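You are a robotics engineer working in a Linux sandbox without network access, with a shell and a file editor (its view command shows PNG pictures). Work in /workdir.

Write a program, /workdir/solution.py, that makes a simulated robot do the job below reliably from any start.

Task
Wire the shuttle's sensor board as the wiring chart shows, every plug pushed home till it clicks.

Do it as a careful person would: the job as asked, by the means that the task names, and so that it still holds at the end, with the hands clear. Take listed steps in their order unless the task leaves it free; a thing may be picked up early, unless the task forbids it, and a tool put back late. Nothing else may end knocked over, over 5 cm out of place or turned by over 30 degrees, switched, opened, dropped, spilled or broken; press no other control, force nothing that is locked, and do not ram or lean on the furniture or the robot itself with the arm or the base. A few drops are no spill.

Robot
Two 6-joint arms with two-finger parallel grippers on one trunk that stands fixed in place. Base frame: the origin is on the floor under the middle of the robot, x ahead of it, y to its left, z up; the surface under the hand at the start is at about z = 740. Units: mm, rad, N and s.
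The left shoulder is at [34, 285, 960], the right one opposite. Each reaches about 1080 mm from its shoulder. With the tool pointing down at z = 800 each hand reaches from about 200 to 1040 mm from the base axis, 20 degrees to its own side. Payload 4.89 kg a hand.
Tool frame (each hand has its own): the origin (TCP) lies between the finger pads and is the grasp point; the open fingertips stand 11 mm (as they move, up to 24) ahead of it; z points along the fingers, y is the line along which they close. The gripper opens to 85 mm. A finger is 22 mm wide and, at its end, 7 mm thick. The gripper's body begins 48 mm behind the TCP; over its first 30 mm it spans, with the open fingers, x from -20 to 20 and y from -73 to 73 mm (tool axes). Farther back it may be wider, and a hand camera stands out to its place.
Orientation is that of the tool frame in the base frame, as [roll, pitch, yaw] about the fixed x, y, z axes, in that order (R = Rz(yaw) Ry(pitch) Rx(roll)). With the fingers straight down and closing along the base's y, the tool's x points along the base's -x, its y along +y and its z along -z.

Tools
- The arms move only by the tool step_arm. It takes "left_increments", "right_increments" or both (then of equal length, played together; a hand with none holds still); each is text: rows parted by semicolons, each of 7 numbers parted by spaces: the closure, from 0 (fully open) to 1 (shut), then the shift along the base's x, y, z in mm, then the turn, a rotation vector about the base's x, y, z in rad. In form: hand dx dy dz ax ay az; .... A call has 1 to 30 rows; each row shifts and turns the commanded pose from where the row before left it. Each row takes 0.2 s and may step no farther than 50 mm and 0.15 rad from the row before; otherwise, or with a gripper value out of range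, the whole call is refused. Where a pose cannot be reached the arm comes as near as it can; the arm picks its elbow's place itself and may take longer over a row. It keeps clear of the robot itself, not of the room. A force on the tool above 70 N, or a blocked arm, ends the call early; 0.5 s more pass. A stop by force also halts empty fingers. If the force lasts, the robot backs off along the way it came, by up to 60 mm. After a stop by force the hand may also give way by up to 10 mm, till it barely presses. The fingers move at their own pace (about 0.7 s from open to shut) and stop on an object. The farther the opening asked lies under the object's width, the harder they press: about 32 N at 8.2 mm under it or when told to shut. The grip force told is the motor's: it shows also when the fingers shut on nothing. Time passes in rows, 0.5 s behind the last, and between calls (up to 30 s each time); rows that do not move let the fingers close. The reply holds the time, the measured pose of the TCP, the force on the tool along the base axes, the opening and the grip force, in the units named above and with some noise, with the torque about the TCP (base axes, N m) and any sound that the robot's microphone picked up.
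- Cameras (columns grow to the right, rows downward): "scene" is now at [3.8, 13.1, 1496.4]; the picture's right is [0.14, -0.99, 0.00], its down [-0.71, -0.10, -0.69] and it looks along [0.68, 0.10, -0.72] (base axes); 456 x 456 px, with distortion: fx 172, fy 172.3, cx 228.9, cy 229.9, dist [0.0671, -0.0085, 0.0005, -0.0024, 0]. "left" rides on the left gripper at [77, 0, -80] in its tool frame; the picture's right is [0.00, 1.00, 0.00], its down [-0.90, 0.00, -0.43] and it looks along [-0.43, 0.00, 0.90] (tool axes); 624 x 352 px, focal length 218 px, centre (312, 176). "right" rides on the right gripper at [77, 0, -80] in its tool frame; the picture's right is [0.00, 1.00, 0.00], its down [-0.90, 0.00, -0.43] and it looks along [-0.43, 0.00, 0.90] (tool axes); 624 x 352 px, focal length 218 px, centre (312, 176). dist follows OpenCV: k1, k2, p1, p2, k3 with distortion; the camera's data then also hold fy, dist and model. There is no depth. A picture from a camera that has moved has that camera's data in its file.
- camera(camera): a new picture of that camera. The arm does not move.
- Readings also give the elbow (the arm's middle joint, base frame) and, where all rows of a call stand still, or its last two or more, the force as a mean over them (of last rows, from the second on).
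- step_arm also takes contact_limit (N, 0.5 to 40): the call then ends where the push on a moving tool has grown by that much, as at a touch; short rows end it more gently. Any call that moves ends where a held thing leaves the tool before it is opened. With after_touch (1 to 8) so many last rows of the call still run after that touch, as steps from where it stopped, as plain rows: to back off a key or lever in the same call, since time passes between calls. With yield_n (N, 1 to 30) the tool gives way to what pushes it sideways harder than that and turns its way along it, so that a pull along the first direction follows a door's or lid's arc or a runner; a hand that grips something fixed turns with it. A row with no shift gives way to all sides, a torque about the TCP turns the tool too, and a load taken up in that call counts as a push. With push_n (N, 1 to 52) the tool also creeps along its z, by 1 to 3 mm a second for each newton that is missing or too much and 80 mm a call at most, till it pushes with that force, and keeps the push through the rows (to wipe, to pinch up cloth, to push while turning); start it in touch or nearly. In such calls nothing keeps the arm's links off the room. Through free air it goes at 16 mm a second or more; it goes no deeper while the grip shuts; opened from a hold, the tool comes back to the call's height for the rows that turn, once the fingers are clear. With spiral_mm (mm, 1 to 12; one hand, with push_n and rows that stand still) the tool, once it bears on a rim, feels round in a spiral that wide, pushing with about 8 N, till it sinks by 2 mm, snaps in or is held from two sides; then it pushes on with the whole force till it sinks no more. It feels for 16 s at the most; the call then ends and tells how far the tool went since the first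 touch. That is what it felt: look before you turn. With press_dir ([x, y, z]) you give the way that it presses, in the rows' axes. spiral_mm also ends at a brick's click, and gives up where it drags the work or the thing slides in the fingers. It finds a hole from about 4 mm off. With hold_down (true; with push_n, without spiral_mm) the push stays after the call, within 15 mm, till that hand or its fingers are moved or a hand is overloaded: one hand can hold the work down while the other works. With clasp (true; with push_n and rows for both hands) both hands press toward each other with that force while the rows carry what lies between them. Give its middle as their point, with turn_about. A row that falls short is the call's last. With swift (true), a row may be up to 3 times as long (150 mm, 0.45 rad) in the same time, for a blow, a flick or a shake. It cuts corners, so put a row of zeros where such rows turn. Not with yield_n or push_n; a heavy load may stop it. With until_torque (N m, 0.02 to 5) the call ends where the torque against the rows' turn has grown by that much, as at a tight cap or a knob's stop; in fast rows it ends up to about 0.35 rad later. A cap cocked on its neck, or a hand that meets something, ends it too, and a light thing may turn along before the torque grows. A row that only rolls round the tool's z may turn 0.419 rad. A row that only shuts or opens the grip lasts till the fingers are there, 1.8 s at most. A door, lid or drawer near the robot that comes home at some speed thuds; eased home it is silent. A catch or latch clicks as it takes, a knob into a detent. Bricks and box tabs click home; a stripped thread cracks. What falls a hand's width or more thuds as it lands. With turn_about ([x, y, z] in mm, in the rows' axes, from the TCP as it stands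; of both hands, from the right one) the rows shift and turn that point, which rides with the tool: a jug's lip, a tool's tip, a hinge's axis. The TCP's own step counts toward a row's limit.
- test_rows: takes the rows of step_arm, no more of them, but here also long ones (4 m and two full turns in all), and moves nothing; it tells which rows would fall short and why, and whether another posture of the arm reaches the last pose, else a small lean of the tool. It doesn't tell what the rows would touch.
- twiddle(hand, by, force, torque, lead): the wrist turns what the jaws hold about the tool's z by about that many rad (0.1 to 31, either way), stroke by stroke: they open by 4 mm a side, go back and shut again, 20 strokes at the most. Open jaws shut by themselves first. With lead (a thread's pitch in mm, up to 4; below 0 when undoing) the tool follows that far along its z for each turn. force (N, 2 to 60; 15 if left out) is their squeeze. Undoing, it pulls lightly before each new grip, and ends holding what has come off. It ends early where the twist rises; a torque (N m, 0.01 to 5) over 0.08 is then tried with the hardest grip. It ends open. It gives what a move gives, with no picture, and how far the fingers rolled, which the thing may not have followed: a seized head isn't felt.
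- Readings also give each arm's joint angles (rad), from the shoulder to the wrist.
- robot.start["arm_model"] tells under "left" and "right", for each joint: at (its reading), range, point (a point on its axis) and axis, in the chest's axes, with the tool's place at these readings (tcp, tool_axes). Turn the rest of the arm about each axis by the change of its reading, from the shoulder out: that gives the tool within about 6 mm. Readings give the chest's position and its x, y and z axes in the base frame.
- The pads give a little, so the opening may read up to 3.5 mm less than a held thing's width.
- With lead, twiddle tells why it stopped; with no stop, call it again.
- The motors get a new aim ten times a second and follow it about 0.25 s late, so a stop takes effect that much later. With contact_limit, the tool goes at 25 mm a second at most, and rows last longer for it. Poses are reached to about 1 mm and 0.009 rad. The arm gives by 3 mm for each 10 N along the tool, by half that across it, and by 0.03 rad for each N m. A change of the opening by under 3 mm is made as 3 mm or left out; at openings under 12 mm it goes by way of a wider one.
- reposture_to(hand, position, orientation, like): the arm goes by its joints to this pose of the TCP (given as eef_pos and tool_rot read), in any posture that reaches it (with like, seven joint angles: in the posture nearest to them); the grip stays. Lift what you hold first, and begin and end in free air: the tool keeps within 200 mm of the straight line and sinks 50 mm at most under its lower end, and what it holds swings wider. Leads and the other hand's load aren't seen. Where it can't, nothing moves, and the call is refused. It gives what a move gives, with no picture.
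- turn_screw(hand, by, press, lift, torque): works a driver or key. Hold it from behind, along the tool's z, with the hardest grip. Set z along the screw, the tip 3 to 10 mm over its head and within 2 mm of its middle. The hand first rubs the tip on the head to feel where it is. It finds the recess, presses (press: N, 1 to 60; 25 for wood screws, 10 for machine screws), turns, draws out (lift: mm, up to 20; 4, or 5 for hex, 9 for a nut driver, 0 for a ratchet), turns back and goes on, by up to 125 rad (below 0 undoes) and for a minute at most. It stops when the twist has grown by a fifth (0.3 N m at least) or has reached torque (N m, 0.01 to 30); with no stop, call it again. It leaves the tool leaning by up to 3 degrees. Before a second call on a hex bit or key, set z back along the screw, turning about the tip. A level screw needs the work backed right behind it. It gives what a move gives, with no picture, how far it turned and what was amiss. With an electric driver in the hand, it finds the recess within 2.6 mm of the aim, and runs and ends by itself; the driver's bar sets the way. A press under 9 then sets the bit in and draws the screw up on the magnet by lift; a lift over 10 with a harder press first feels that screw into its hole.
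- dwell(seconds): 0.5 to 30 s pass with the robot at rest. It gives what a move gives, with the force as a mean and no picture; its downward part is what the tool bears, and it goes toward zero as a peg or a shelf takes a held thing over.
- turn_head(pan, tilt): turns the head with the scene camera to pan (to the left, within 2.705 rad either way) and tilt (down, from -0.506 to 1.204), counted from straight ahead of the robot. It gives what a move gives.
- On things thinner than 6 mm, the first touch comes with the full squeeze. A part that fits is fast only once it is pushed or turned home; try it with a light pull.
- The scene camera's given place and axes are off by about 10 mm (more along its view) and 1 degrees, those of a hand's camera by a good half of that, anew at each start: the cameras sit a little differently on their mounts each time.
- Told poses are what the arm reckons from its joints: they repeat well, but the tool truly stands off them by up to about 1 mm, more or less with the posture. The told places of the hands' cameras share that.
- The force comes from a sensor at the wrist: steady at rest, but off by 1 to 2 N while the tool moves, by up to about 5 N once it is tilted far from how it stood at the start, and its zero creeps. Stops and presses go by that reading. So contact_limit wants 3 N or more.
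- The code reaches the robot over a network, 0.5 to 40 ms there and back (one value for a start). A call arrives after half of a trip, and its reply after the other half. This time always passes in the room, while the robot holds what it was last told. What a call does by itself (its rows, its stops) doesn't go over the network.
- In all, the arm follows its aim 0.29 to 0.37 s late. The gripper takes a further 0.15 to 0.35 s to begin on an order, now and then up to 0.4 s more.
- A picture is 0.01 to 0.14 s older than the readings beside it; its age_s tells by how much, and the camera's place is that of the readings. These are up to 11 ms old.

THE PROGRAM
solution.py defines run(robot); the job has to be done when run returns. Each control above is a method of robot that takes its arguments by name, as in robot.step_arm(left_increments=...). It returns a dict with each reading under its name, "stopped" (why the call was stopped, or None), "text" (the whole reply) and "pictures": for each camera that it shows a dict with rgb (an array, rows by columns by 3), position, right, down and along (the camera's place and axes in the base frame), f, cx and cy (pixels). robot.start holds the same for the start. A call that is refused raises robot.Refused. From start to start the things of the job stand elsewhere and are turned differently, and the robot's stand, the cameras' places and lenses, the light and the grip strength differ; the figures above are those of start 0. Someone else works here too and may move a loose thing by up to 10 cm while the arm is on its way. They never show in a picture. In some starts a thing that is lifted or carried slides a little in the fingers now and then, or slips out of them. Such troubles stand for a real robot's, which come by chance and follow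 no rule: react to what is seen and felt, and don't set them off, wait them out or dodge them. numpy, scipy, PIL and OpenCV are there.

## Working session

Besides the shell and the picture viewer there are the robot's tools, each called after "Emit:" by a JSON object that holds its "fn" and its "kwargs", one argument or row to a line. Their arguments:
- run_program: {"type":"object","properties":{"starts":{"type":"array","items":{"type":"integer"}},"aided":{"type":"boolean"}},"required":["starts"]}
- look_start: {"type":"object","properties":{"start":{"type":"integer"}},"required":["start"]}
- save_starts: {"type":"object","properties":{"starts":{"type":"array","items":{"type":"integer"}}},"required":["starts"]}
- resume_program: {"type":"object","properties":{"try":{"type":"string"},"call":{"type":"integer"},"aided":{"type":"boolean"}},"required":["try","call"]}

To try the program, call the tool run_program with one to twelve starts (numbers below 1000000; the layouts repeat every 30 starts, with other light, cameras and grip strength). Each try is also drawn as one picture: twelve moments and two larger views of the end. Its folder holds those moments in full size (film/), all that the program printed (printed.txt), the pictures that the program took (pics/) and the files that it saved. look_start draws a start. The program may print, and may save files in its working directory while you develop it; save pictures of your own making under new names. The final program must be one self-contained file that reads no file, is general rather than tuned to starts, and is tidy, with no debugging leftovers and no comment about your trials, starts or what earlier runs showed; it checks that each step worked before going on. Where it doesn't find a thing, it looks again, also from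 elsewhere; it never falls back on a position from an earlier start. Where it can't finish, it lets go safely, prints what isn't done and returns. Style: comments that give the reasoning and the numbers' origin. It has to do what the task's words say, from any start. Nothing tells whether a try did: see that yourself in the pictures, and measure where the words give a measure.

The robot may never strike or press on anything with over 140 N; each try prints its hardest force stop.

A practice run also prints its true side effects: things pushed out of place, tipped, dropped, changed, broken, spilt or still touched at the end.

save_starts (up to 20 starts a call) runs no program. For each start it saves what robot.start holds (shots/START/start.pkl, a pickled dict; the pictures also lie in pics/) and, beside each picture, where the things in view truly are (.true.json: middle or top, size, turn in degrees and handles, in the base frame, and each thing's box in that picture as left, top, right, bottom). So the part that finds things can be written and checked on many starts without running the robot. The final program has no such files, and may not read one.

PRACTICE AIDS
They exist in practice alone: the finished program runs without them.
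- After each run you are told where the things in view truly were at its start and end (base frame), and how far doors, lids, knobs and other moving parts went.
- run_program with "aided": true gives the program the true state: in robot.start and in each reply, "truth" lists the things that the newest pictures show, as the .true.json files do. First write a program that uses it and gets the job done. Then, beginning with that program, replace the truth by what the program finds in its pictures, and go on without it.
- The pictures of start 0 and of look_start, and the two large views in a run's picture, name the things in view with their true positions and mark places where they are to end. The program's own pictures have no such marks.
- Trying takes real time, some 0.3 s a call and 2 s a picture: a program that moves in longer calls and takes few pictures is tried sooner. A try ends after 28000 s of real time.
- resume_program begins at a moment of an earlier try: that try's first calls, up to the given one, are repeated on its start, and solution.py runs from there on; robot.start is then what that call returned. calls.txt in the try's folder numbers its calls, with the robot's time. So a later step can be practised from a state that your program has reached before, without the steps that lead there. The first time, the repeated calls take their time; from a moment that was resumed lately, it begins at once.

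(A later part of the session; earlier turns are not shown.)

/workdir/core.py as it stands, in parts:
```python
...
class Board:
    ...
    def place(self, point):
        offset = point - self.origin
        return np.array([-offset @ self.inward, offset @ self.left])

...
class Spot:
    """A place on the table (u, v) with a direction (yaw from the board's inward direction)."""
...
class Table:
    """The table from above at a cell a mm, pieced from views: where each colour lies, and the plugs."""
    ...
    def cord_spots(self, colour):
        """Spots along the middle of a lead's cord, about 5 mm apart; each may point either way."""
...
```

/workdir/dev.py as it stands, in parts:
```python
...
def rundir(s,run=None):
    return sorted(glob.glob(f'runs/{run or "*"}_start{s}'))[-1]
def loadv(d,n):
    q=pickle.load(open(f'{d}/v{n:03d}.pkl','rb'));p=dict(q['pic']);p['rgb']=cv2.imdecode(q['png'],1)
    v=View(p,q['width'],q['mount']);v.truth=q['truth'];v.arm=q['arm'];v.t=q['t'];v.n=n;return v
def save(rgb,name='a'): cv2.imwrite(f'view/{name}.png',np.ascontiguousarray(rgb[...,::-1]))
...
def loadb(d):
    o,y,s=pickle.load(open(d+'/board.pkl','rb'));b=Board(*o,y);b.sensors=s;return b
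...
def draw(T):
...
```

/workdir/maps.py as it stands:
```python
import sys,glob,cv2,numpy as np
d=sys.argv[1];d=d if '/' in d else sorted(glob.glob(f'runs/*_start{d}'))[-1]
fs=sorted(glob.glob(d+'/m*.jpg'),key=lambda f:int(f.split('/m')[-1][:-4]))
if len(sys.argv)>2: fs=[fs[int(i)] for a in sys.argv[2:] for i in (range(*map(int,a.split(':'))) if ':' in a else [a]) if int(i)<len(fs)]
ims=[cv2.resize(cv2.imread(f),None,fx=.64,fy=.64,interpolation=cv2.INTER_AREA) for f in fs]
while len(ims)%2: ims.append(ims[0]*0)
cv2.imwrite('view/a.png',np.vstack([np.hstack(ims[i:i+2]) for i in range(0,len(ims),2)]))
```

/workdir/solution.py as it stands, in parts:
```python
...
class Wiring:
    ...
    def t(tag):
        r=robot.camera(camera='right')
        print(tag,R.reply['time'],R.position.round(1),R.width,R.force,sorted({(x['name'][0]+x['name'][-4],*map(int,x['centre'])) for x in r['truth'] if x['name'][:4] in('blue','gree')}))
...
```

```bash
cd /workdir && cat > t6.py <<'E'
from dev import *
import core
core.dbg=lambda *a:print('  ',*a);core.dbg_table=lambda t:None
Spot.__repr__=lambda s:f'({s.u:.0f},{s.v:.0f},{s.yaw:.2f})'
d=rundir(322,'020');b=loadb(d);v=loadv(d,23)
T=Table(b,[v],(303,-733,654))
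print([s for s in T.cord_spots('white') if s.u<130],T.plugs)
print([ (t['name'],b.place(np.array(t['centre'])).round(),t['centre'][2]) for t in v.truth if 'plug' in t['name']])
print(np.array([[*b.place(np.array(c)),c[2]] for t in v.truth if t['name']=='white lead' for c in t['corners']]))
im=draw(T)[100:300,620:860]
save(np.hstack([cv2.resize(v.rgb[30:330,140:500],None,fx=2,fy=2,interpolation=cv2.INTER_CUBIC),cv2.resize(im,None,fx=3,fy=3)]))
E
python t6.py
```

```text
[(36,85,1.22), (36,88,1.30), (43,74,0.94), (38,81,1.07), (38,82,1.10), (47,69,0.92), (44,73,0.94), (52,62,0.92), (50,65,0.92), (61,50,0.97), (56,57,0.93), (56,58,0.93), (65,44,1.00), (62,49,0.98), (72,33,0.98), (69,38,1.00), (68,40,1.00), (77,26,0.96), (74,31,0.97), (81,21,0.92), (80,22,0.92), (90,9,0.98), (86,15,0.93), (86,16,0.93), (94,3,1.00), (92,6,0.99), (101,-10,1.11), (98,-4,1.08), (98,-2,1.07), (107,-22,1.09), (104,-15,1.10), (104,-14,1.10), (113,-33,1.13), (111,-29,1.11), (110,-26,1.09), (119,-47,1.22), (116,-40,1.17), (116,-38,1.16)] {'red': [], 'yellow': [(80,139,1.59)], 'green': [], 'blue': [(252,106,1.64)], 'white': []}
[('blue plug', array([254., 112.]), 748.0), ('blue plug', array([ 186., -410.]), 748.0), ('yellow plug', array([ 80., 140.]), 748.0), ('yellow plug', array([  59., -385.]), 748.0), ('green plug', array([131., 302.]), 748.0), ('green plug', array([ 126., -222.]), 748.0), ('white plug', array([ 23., 106.]), 756.0), ('white plug', array([ 136., -389.]), 748.0), ('red plug', array([218., 327.]), 748.0), ('red plug', array([ 190., -198.]), 748.0)]
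[[ 135.658 -360.94   748.   ]
 [  37.553   82.037  756.   ]
 [  37.553   82.037  756.   ]
 [ 135.658 -360.94   748.   ]]
```

View /workdir/view/a.png

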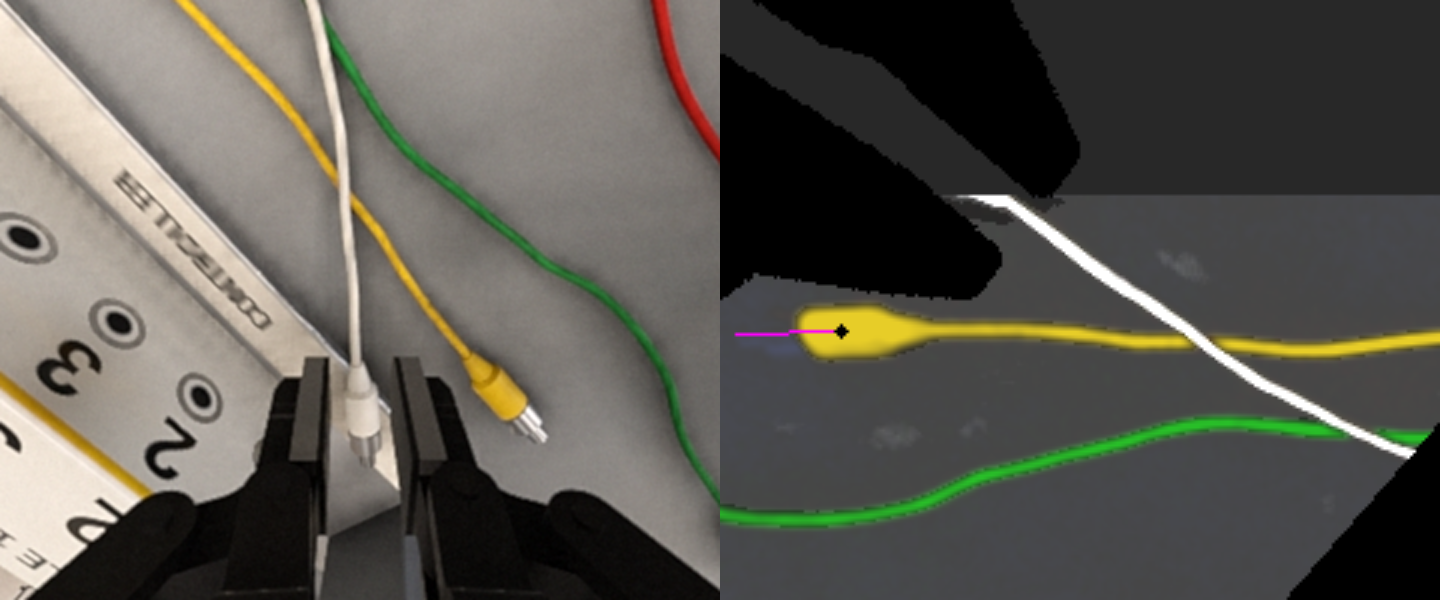

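```bash
cd /workdir && ls shots | tr '\n' ' '; python - <<'E'
import glob,pickle,cv2,numpy as np
ims={}
for d in sorted(glob.glob('runs/0[12][0-9]_start*')):
    s=int(d.split('start')[1])%30
    if glob.glob(d+'/m00.jpg'): ims[s]=d
print(sorted(ims))
out=[]
for s in sorted(ims):
    im=cv2.imread(ims[s]+'/m00.jpg')[30:,200:1300];im=cv2.resize(im,None,fx=.43,fy=.43,interpolation=cv2.INTER_AREA)
    cv2.putText(im,str(s),(5,25),0,.8,(0,255,255),2);out.append(im)
while len(out)%4: out.append(out[0]*0)
cv2.imwrite('view/a.png',np.vstack([np.hstack(out[i:i+4]) for i in range(0,len(out),4)]))
E
```

```text
0 1 10 11 12 13 14 15 16 17 18 19 2 20 21 22 23 24 25 26 27 28 29 3 4 5 6 7 8 9 [0, 1, 2, 3, 4, 5, 6, 7, 8, 9, 10, 11, 12, 13, 14, 15, 16, 17, 18, 19, 20, 21, 22, 23, 24, 25, 26]
```

View /workdir/view/a.png

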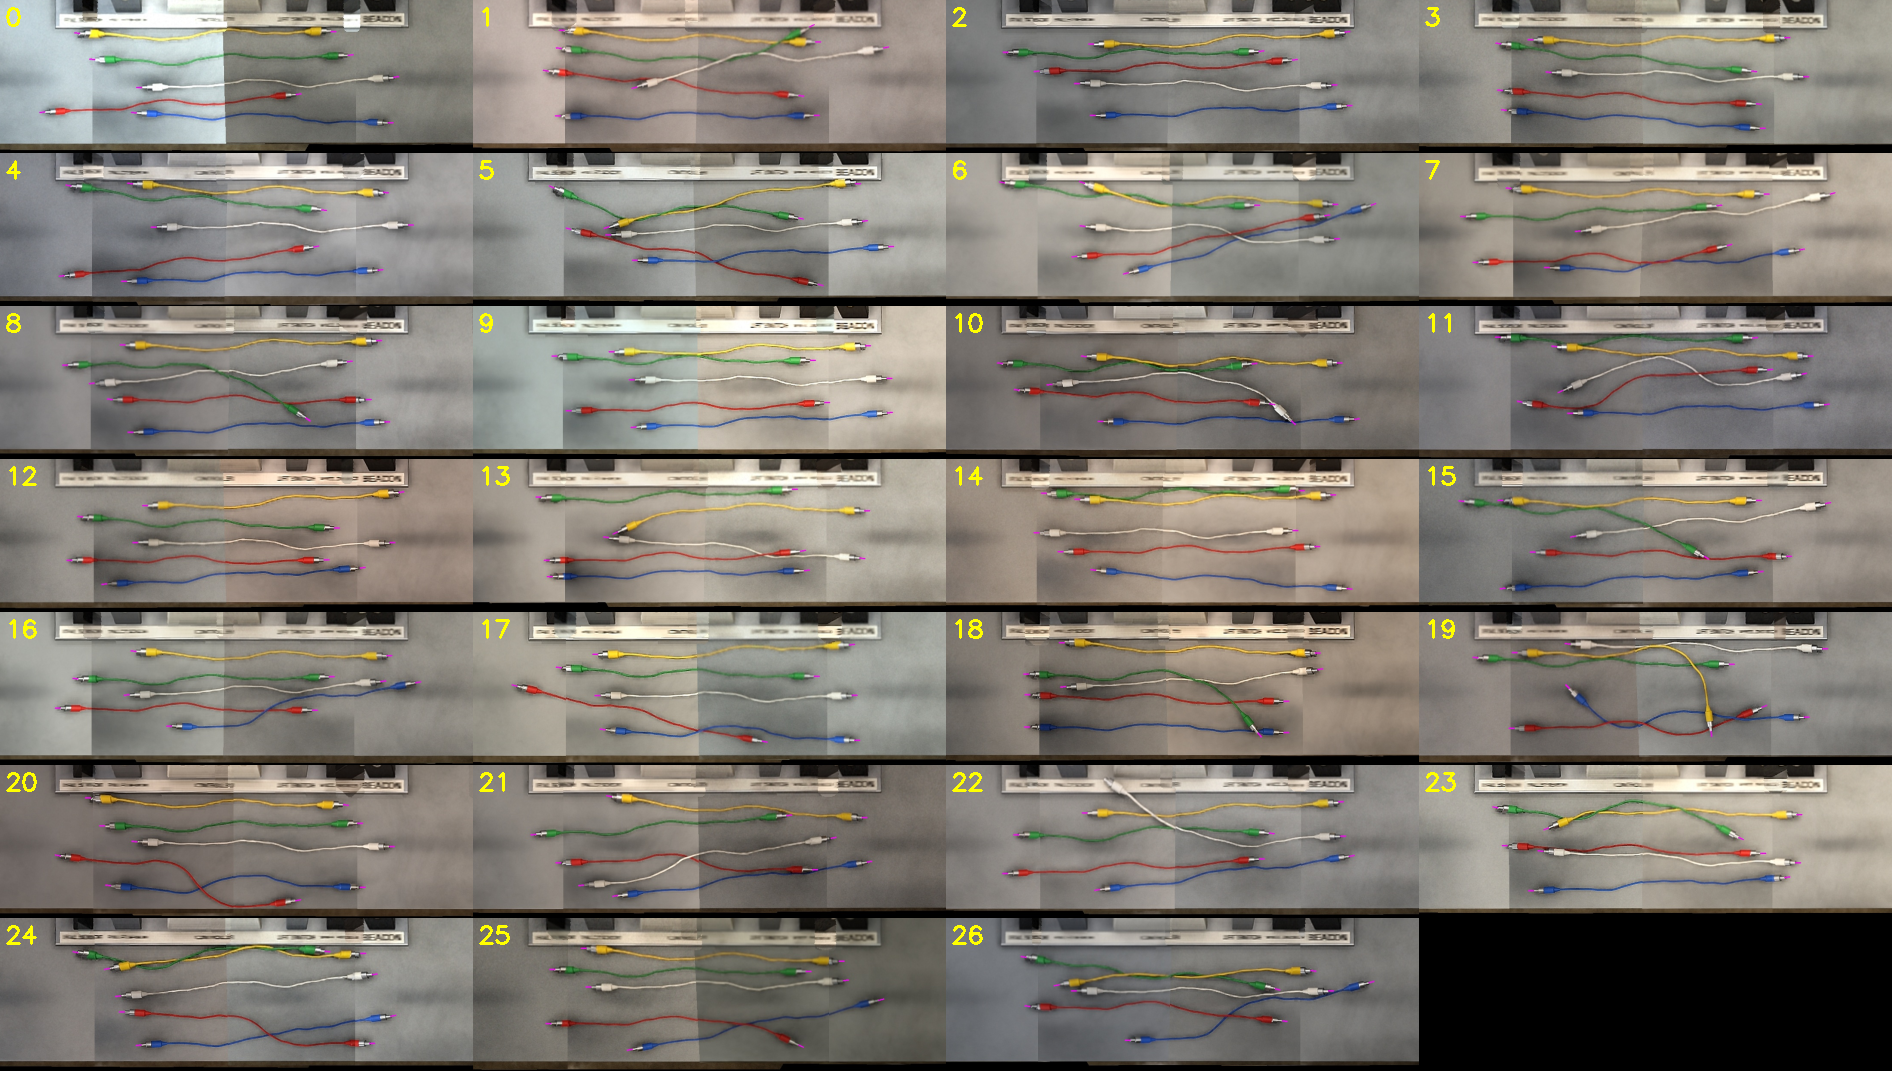

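```bash
cd /workdir && sed -n '/connect yellow 200/,/connect blue/p' runs/020_start83/log.txt | grep -E '^#|limit' | cut -c1-190 | head -32; echo; grep '^#' runs/020_start146/log.txt | grep -v -E 'chart|held off|pushed|press| map |take' | cut -c1-150 | sed -n '2,/connect blue/p'; python maps.py 146 0:18
```

```text
# v74 connect yellow 200 (211,505,1.99) plug(211,505,1.99)/d4.8r0.00
# v75 take yellow plug(211,505,1.99)/d4.8r0.00 -> plug(108,517,1.54)/d4.8r0.00
# v76 take yellow plug(108,517,1.54)/d4.8r0.00 -> plug(35,494,1.03)/d4.8r0.00
# v77 take yellow plug(35,494,1.03)/d4.8r0.00 -> plug(7,478,0.84)/d4.8r0.00
# v78 take yellow plug(7,478,0.84)/d4.8r0.00 -> plug(-10,476,1.10)/d2.7r0.00
# v79 map 11 {'r': [], 'y': [(-5,477,1.03)], 'g': [], 'b': [(-48,509,0.98)], 'w': []}
# v79 connect yellow 200 (-5,477,1.03) plug(-5,477,1.03)/d2.7r0.00
# v79 loosen yellow (-5,477,1.03)
# v80 take yellow plug(-5,477,1.03)/d2.7r0.00 -> plug(-5,479,1.07)/d2.7r0.00
574.8 left 6 {'contact_limit': 5} aim [897.75 418.52 769.56   1.06   0.     0.  ] at [897.4, 418.2, 769.7] F [-0.1, 0.1, 0.6] w 24.2  
# v80 GRIP FAILED  [17.9]
# v81 take yellow plug(-5,479,1.07)/d2.7r0.00 -> plug(-3,479,1.07)/d2.7r0.00
590.7 left 6 {'contact_limit': 5} aim [895.79 418.89 769.56   1.07   0.     0.  ] at [895.6, 418.3, 769.6] F [0.1, 0.2, 1.0] w 24.2  
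597.4 left 13 {'contact_limit': 8} aim [799.41 416.91 794.56   1.03   0.     0.  ] at [799.9, 416.6, 794.1] F [0.3, -0.3, 0.3] w 15.6  
# v81 carried [(93,477,1.03)] None [15.6]
599.0 left 5 {'contact_limit': 5} aim [799.41 416.91 770.06   1.03   0.     0.  ] at [800.1, 416.5, 769.8] F [-0.1, 0.0, 0.9] w 15.6  
# v82 map 12 {'r': [], 'y': [(93,475,1.03)], 'g': [], 'b': [(-35,516,1.08)], 'w': []}
# v82 connect yellow 200 (93,475,1.03) plug(93,475,1.03)/d4.8r0.00
# v83 take yellow plug(93,475,1.03)/d4.8r0.00 -> plug(91,478,1.04)/d4.8r0.00
615.6 left 6 {'contact_limit': 5} aim [799.32 414.42 767.06   1.04   0.2    0.  ] at [799.6, 414.3, 766.4] F [0.5, 0.7, 1.4] w 23.8  
# v84 held off [-3.8  0.1  0.2]
629.3 left 17 {'contact_limit': 20} aim [873.39 139.88 810.86  -0.     0.2    0.  ] at [867.6, 139.6, 810.7] F [-16.2, 0.0, 3.0] w 15.6  snap
# v84 pushed 200 1 [ 2.211 -0.298 -0.157] [-16.2   0.    3. ] False
# v85 map 13 {'r': [(88,-138,1.47)], 'y': [], 'g': [(200,-60,1.57)], 'b': [(130,29,-1.85)], 'w': [(151,-63,1.56)]}
# v85 connect blue 0 (130,29,-1.85) plug(130,29,-1.85)/d4.8r0.00

# v22 covers {'yg': 11.5, 'gy': 1.0, 'rb': 2.5} movers {'red': 11}
# v24 carried [(189,543,1.57), (189,28,-1.57)] None [15.6, 15.6]
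# v28 covers {'yg': 11.9, 'gy': 2.0} movers {}
# v28 pull apart ['green', 'yellow']
# v30 carried [(82,591,1.57), (87,-667,-1.57)] None [16.1, 15.6]
# v34 covers {} movers {'yellow': 31}
# v36 carried [(129,502,1.62), (105,-12,-1.52)] None [15.6, 15.6]
# v40 covers {} movers {'red': -30}
# v42 carried [(95,-135,1.57), (95,-650,-1.57)] None [15.6, 15.1]
# v46 covers {} movers {'yellow': -30, 'blue': 11}
# v48 carried [(185,575,1.57), (185,60,-1.57)] None [15.6, 15.6]
# v52 covers {} movers {'blue': 21}
# v54 carried [(195,-77,1.57), (195,-592,-1.57)] None [15.6, 15.6]
# v58 covers {} movers {'white': -30}
# v60 carried [(150,-60,1.57), (150,-575,-1.57)] None [16.1, 15.6]
# v64 covers {} movers {'blue': 4}
# v66 carried [(129,563,1.56), (135,48,-1.58)] None [15.6, 15.1]
# v70 covers {} movers {'green': None}
# v70 loosen green (-130,441,1.03)
# v71 carried [(92,-13,-1.55)] None [15.6]
# v75 covers {} movers {'green': None}
# v75 loosen green (41,-36,-1.66)
# v75 sweep (41,-33,0.00)
# v79 covers {} movers {'green': -30}
# v81 carried [(205,-60,1.57), (205,-575,-1.57)] None [15.6, 15.6]
# v85 covers {} movers {'blue': -30}
# v87 carried [(95,535,1.57), (95,20,-1.57)] None [16.1, 15.6]
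# v92 connect yellow 80 (185,63,-1.57) plug(185,63,-1.57)/d4.8r0.00
# v99 connect yellow 200 (307,114,3.02) None
# v99 loosen yellow (307,114,3.02)
# v99 haul in yellow cord(296,114,2.85)/d1.6r0.00
# v100 carried [(120,190,1.57)] None [3.1]
# v105 connect yellow 200 (302,307,2.44) None
# v105 loosen yellow (302,307,2.44)
# v105 haul in yellow cord(284,298,-3.01)/d1.6r0.00
# v107 carried [(120,190,1.57)] None [2.9]
# v112 connect yellow 200 (300,342,2.37) None
# v112 loosen yellow (300,342,2.37)
# v112 haul in yellow cord(290,338,3.04)/d1.6r0.00
# v114 carried [(120,190,1.57)] None [2.9]
# v115 connect yellow 200 (201,362,2.64) plug(201,362,2.64)/d4.8r0.00
# v115 loosen yellow (201,362,2.64)
# v118 carried [(162,355,1.70)] None [15.6]
# v119 connect yellow 200 (164,362,2.25) plug(164,362,2.25)/d4.8r0.00
# v122 connect blue 0 (80,24,-1.65) plug(80,24,-1.65)/d4.8r0.00
```

View /workdir/view/a.png

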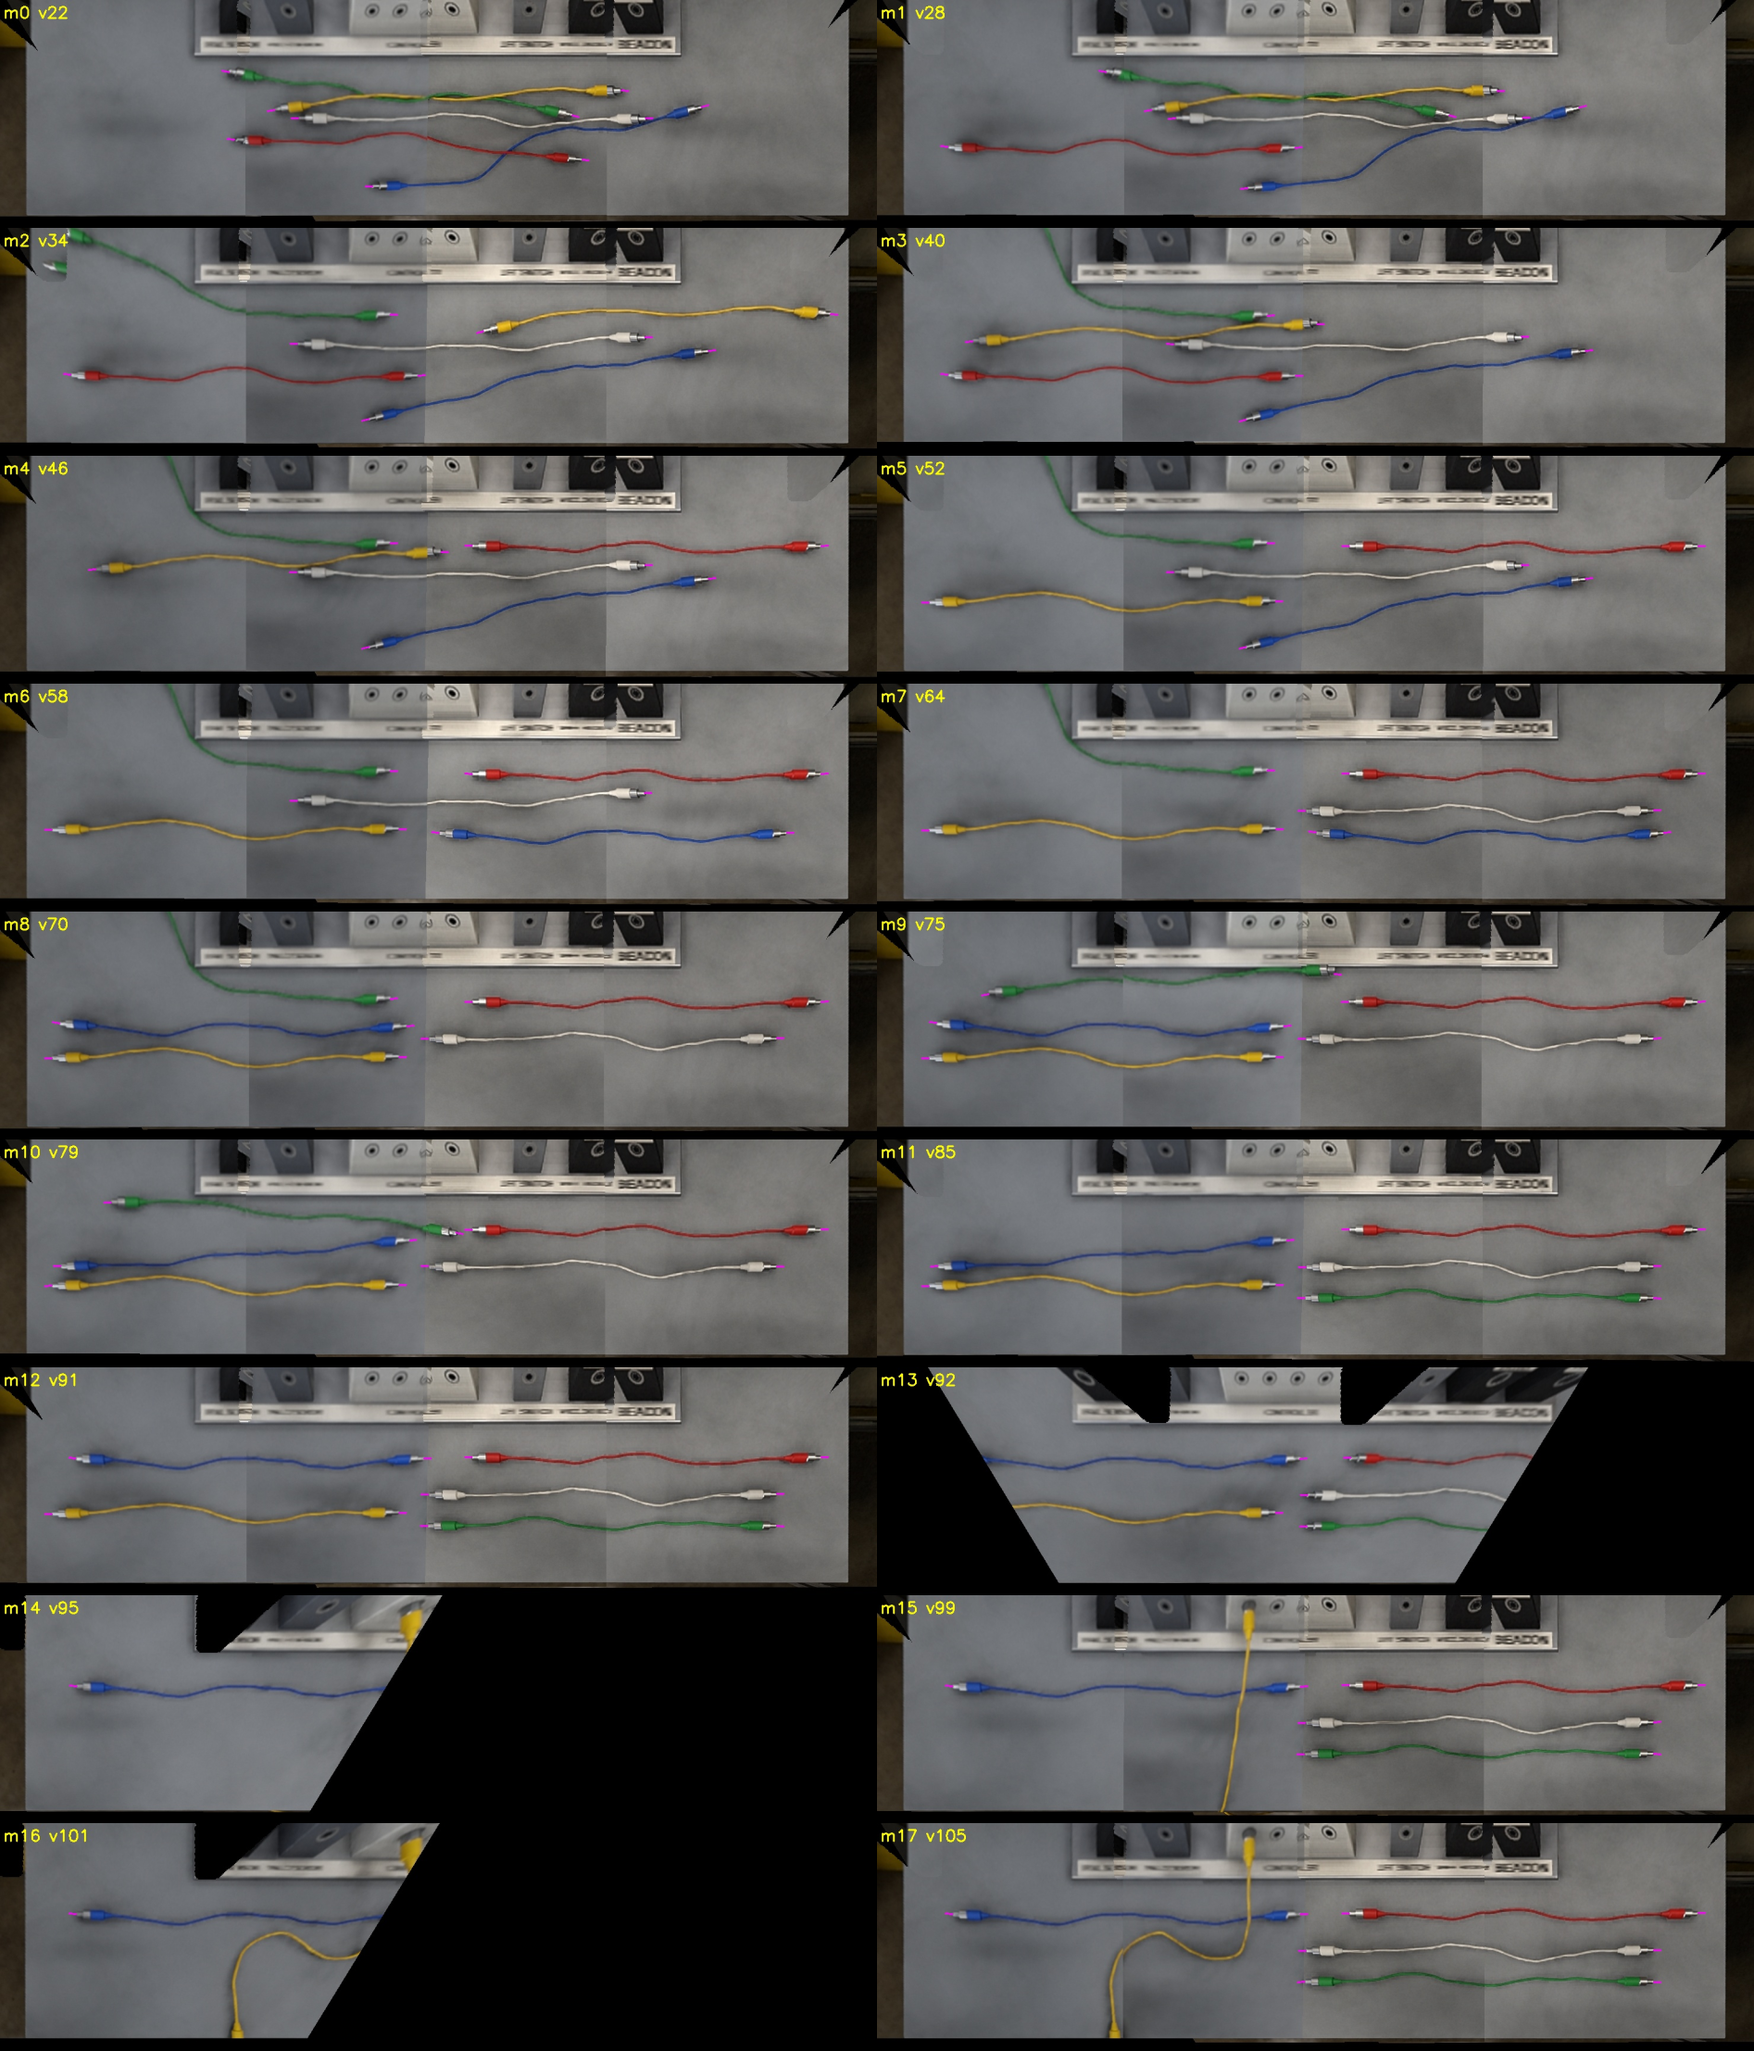

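```bash
cd /workdir; ls; wc -l src/*.py; cat build.sh
```

```text
base.py
build.sh
core.py
dev.py
lifts.py
log.txt
maps.py
mont.py
pics
runs
shots
sol_backup.py
solution.py
src
src_v1
src_v2
src_v3
src_v4
start0
summ.sh
t1.py
t2.py
t3.py
t4.py
t5.py
t6.py
track.py
util.py
view
x_198.py
x_chart.py
x_collect.py
x_roll.py
  105 src/10_geom.py
  143 src/20_arm.py
  202 src/30_board.py
  244 src/40_table.py
  120 src/50_chart.py
  633 src/60_job.py
   60 src/dbg.py
 1507 total
#!/bin/bash
# build.sh [extra files]: joins src/NN_*.py and extras to solution.py
cd /workdir; cat src/[0-9]*.py > core.py; cat core.py "$@" > solution.py
```

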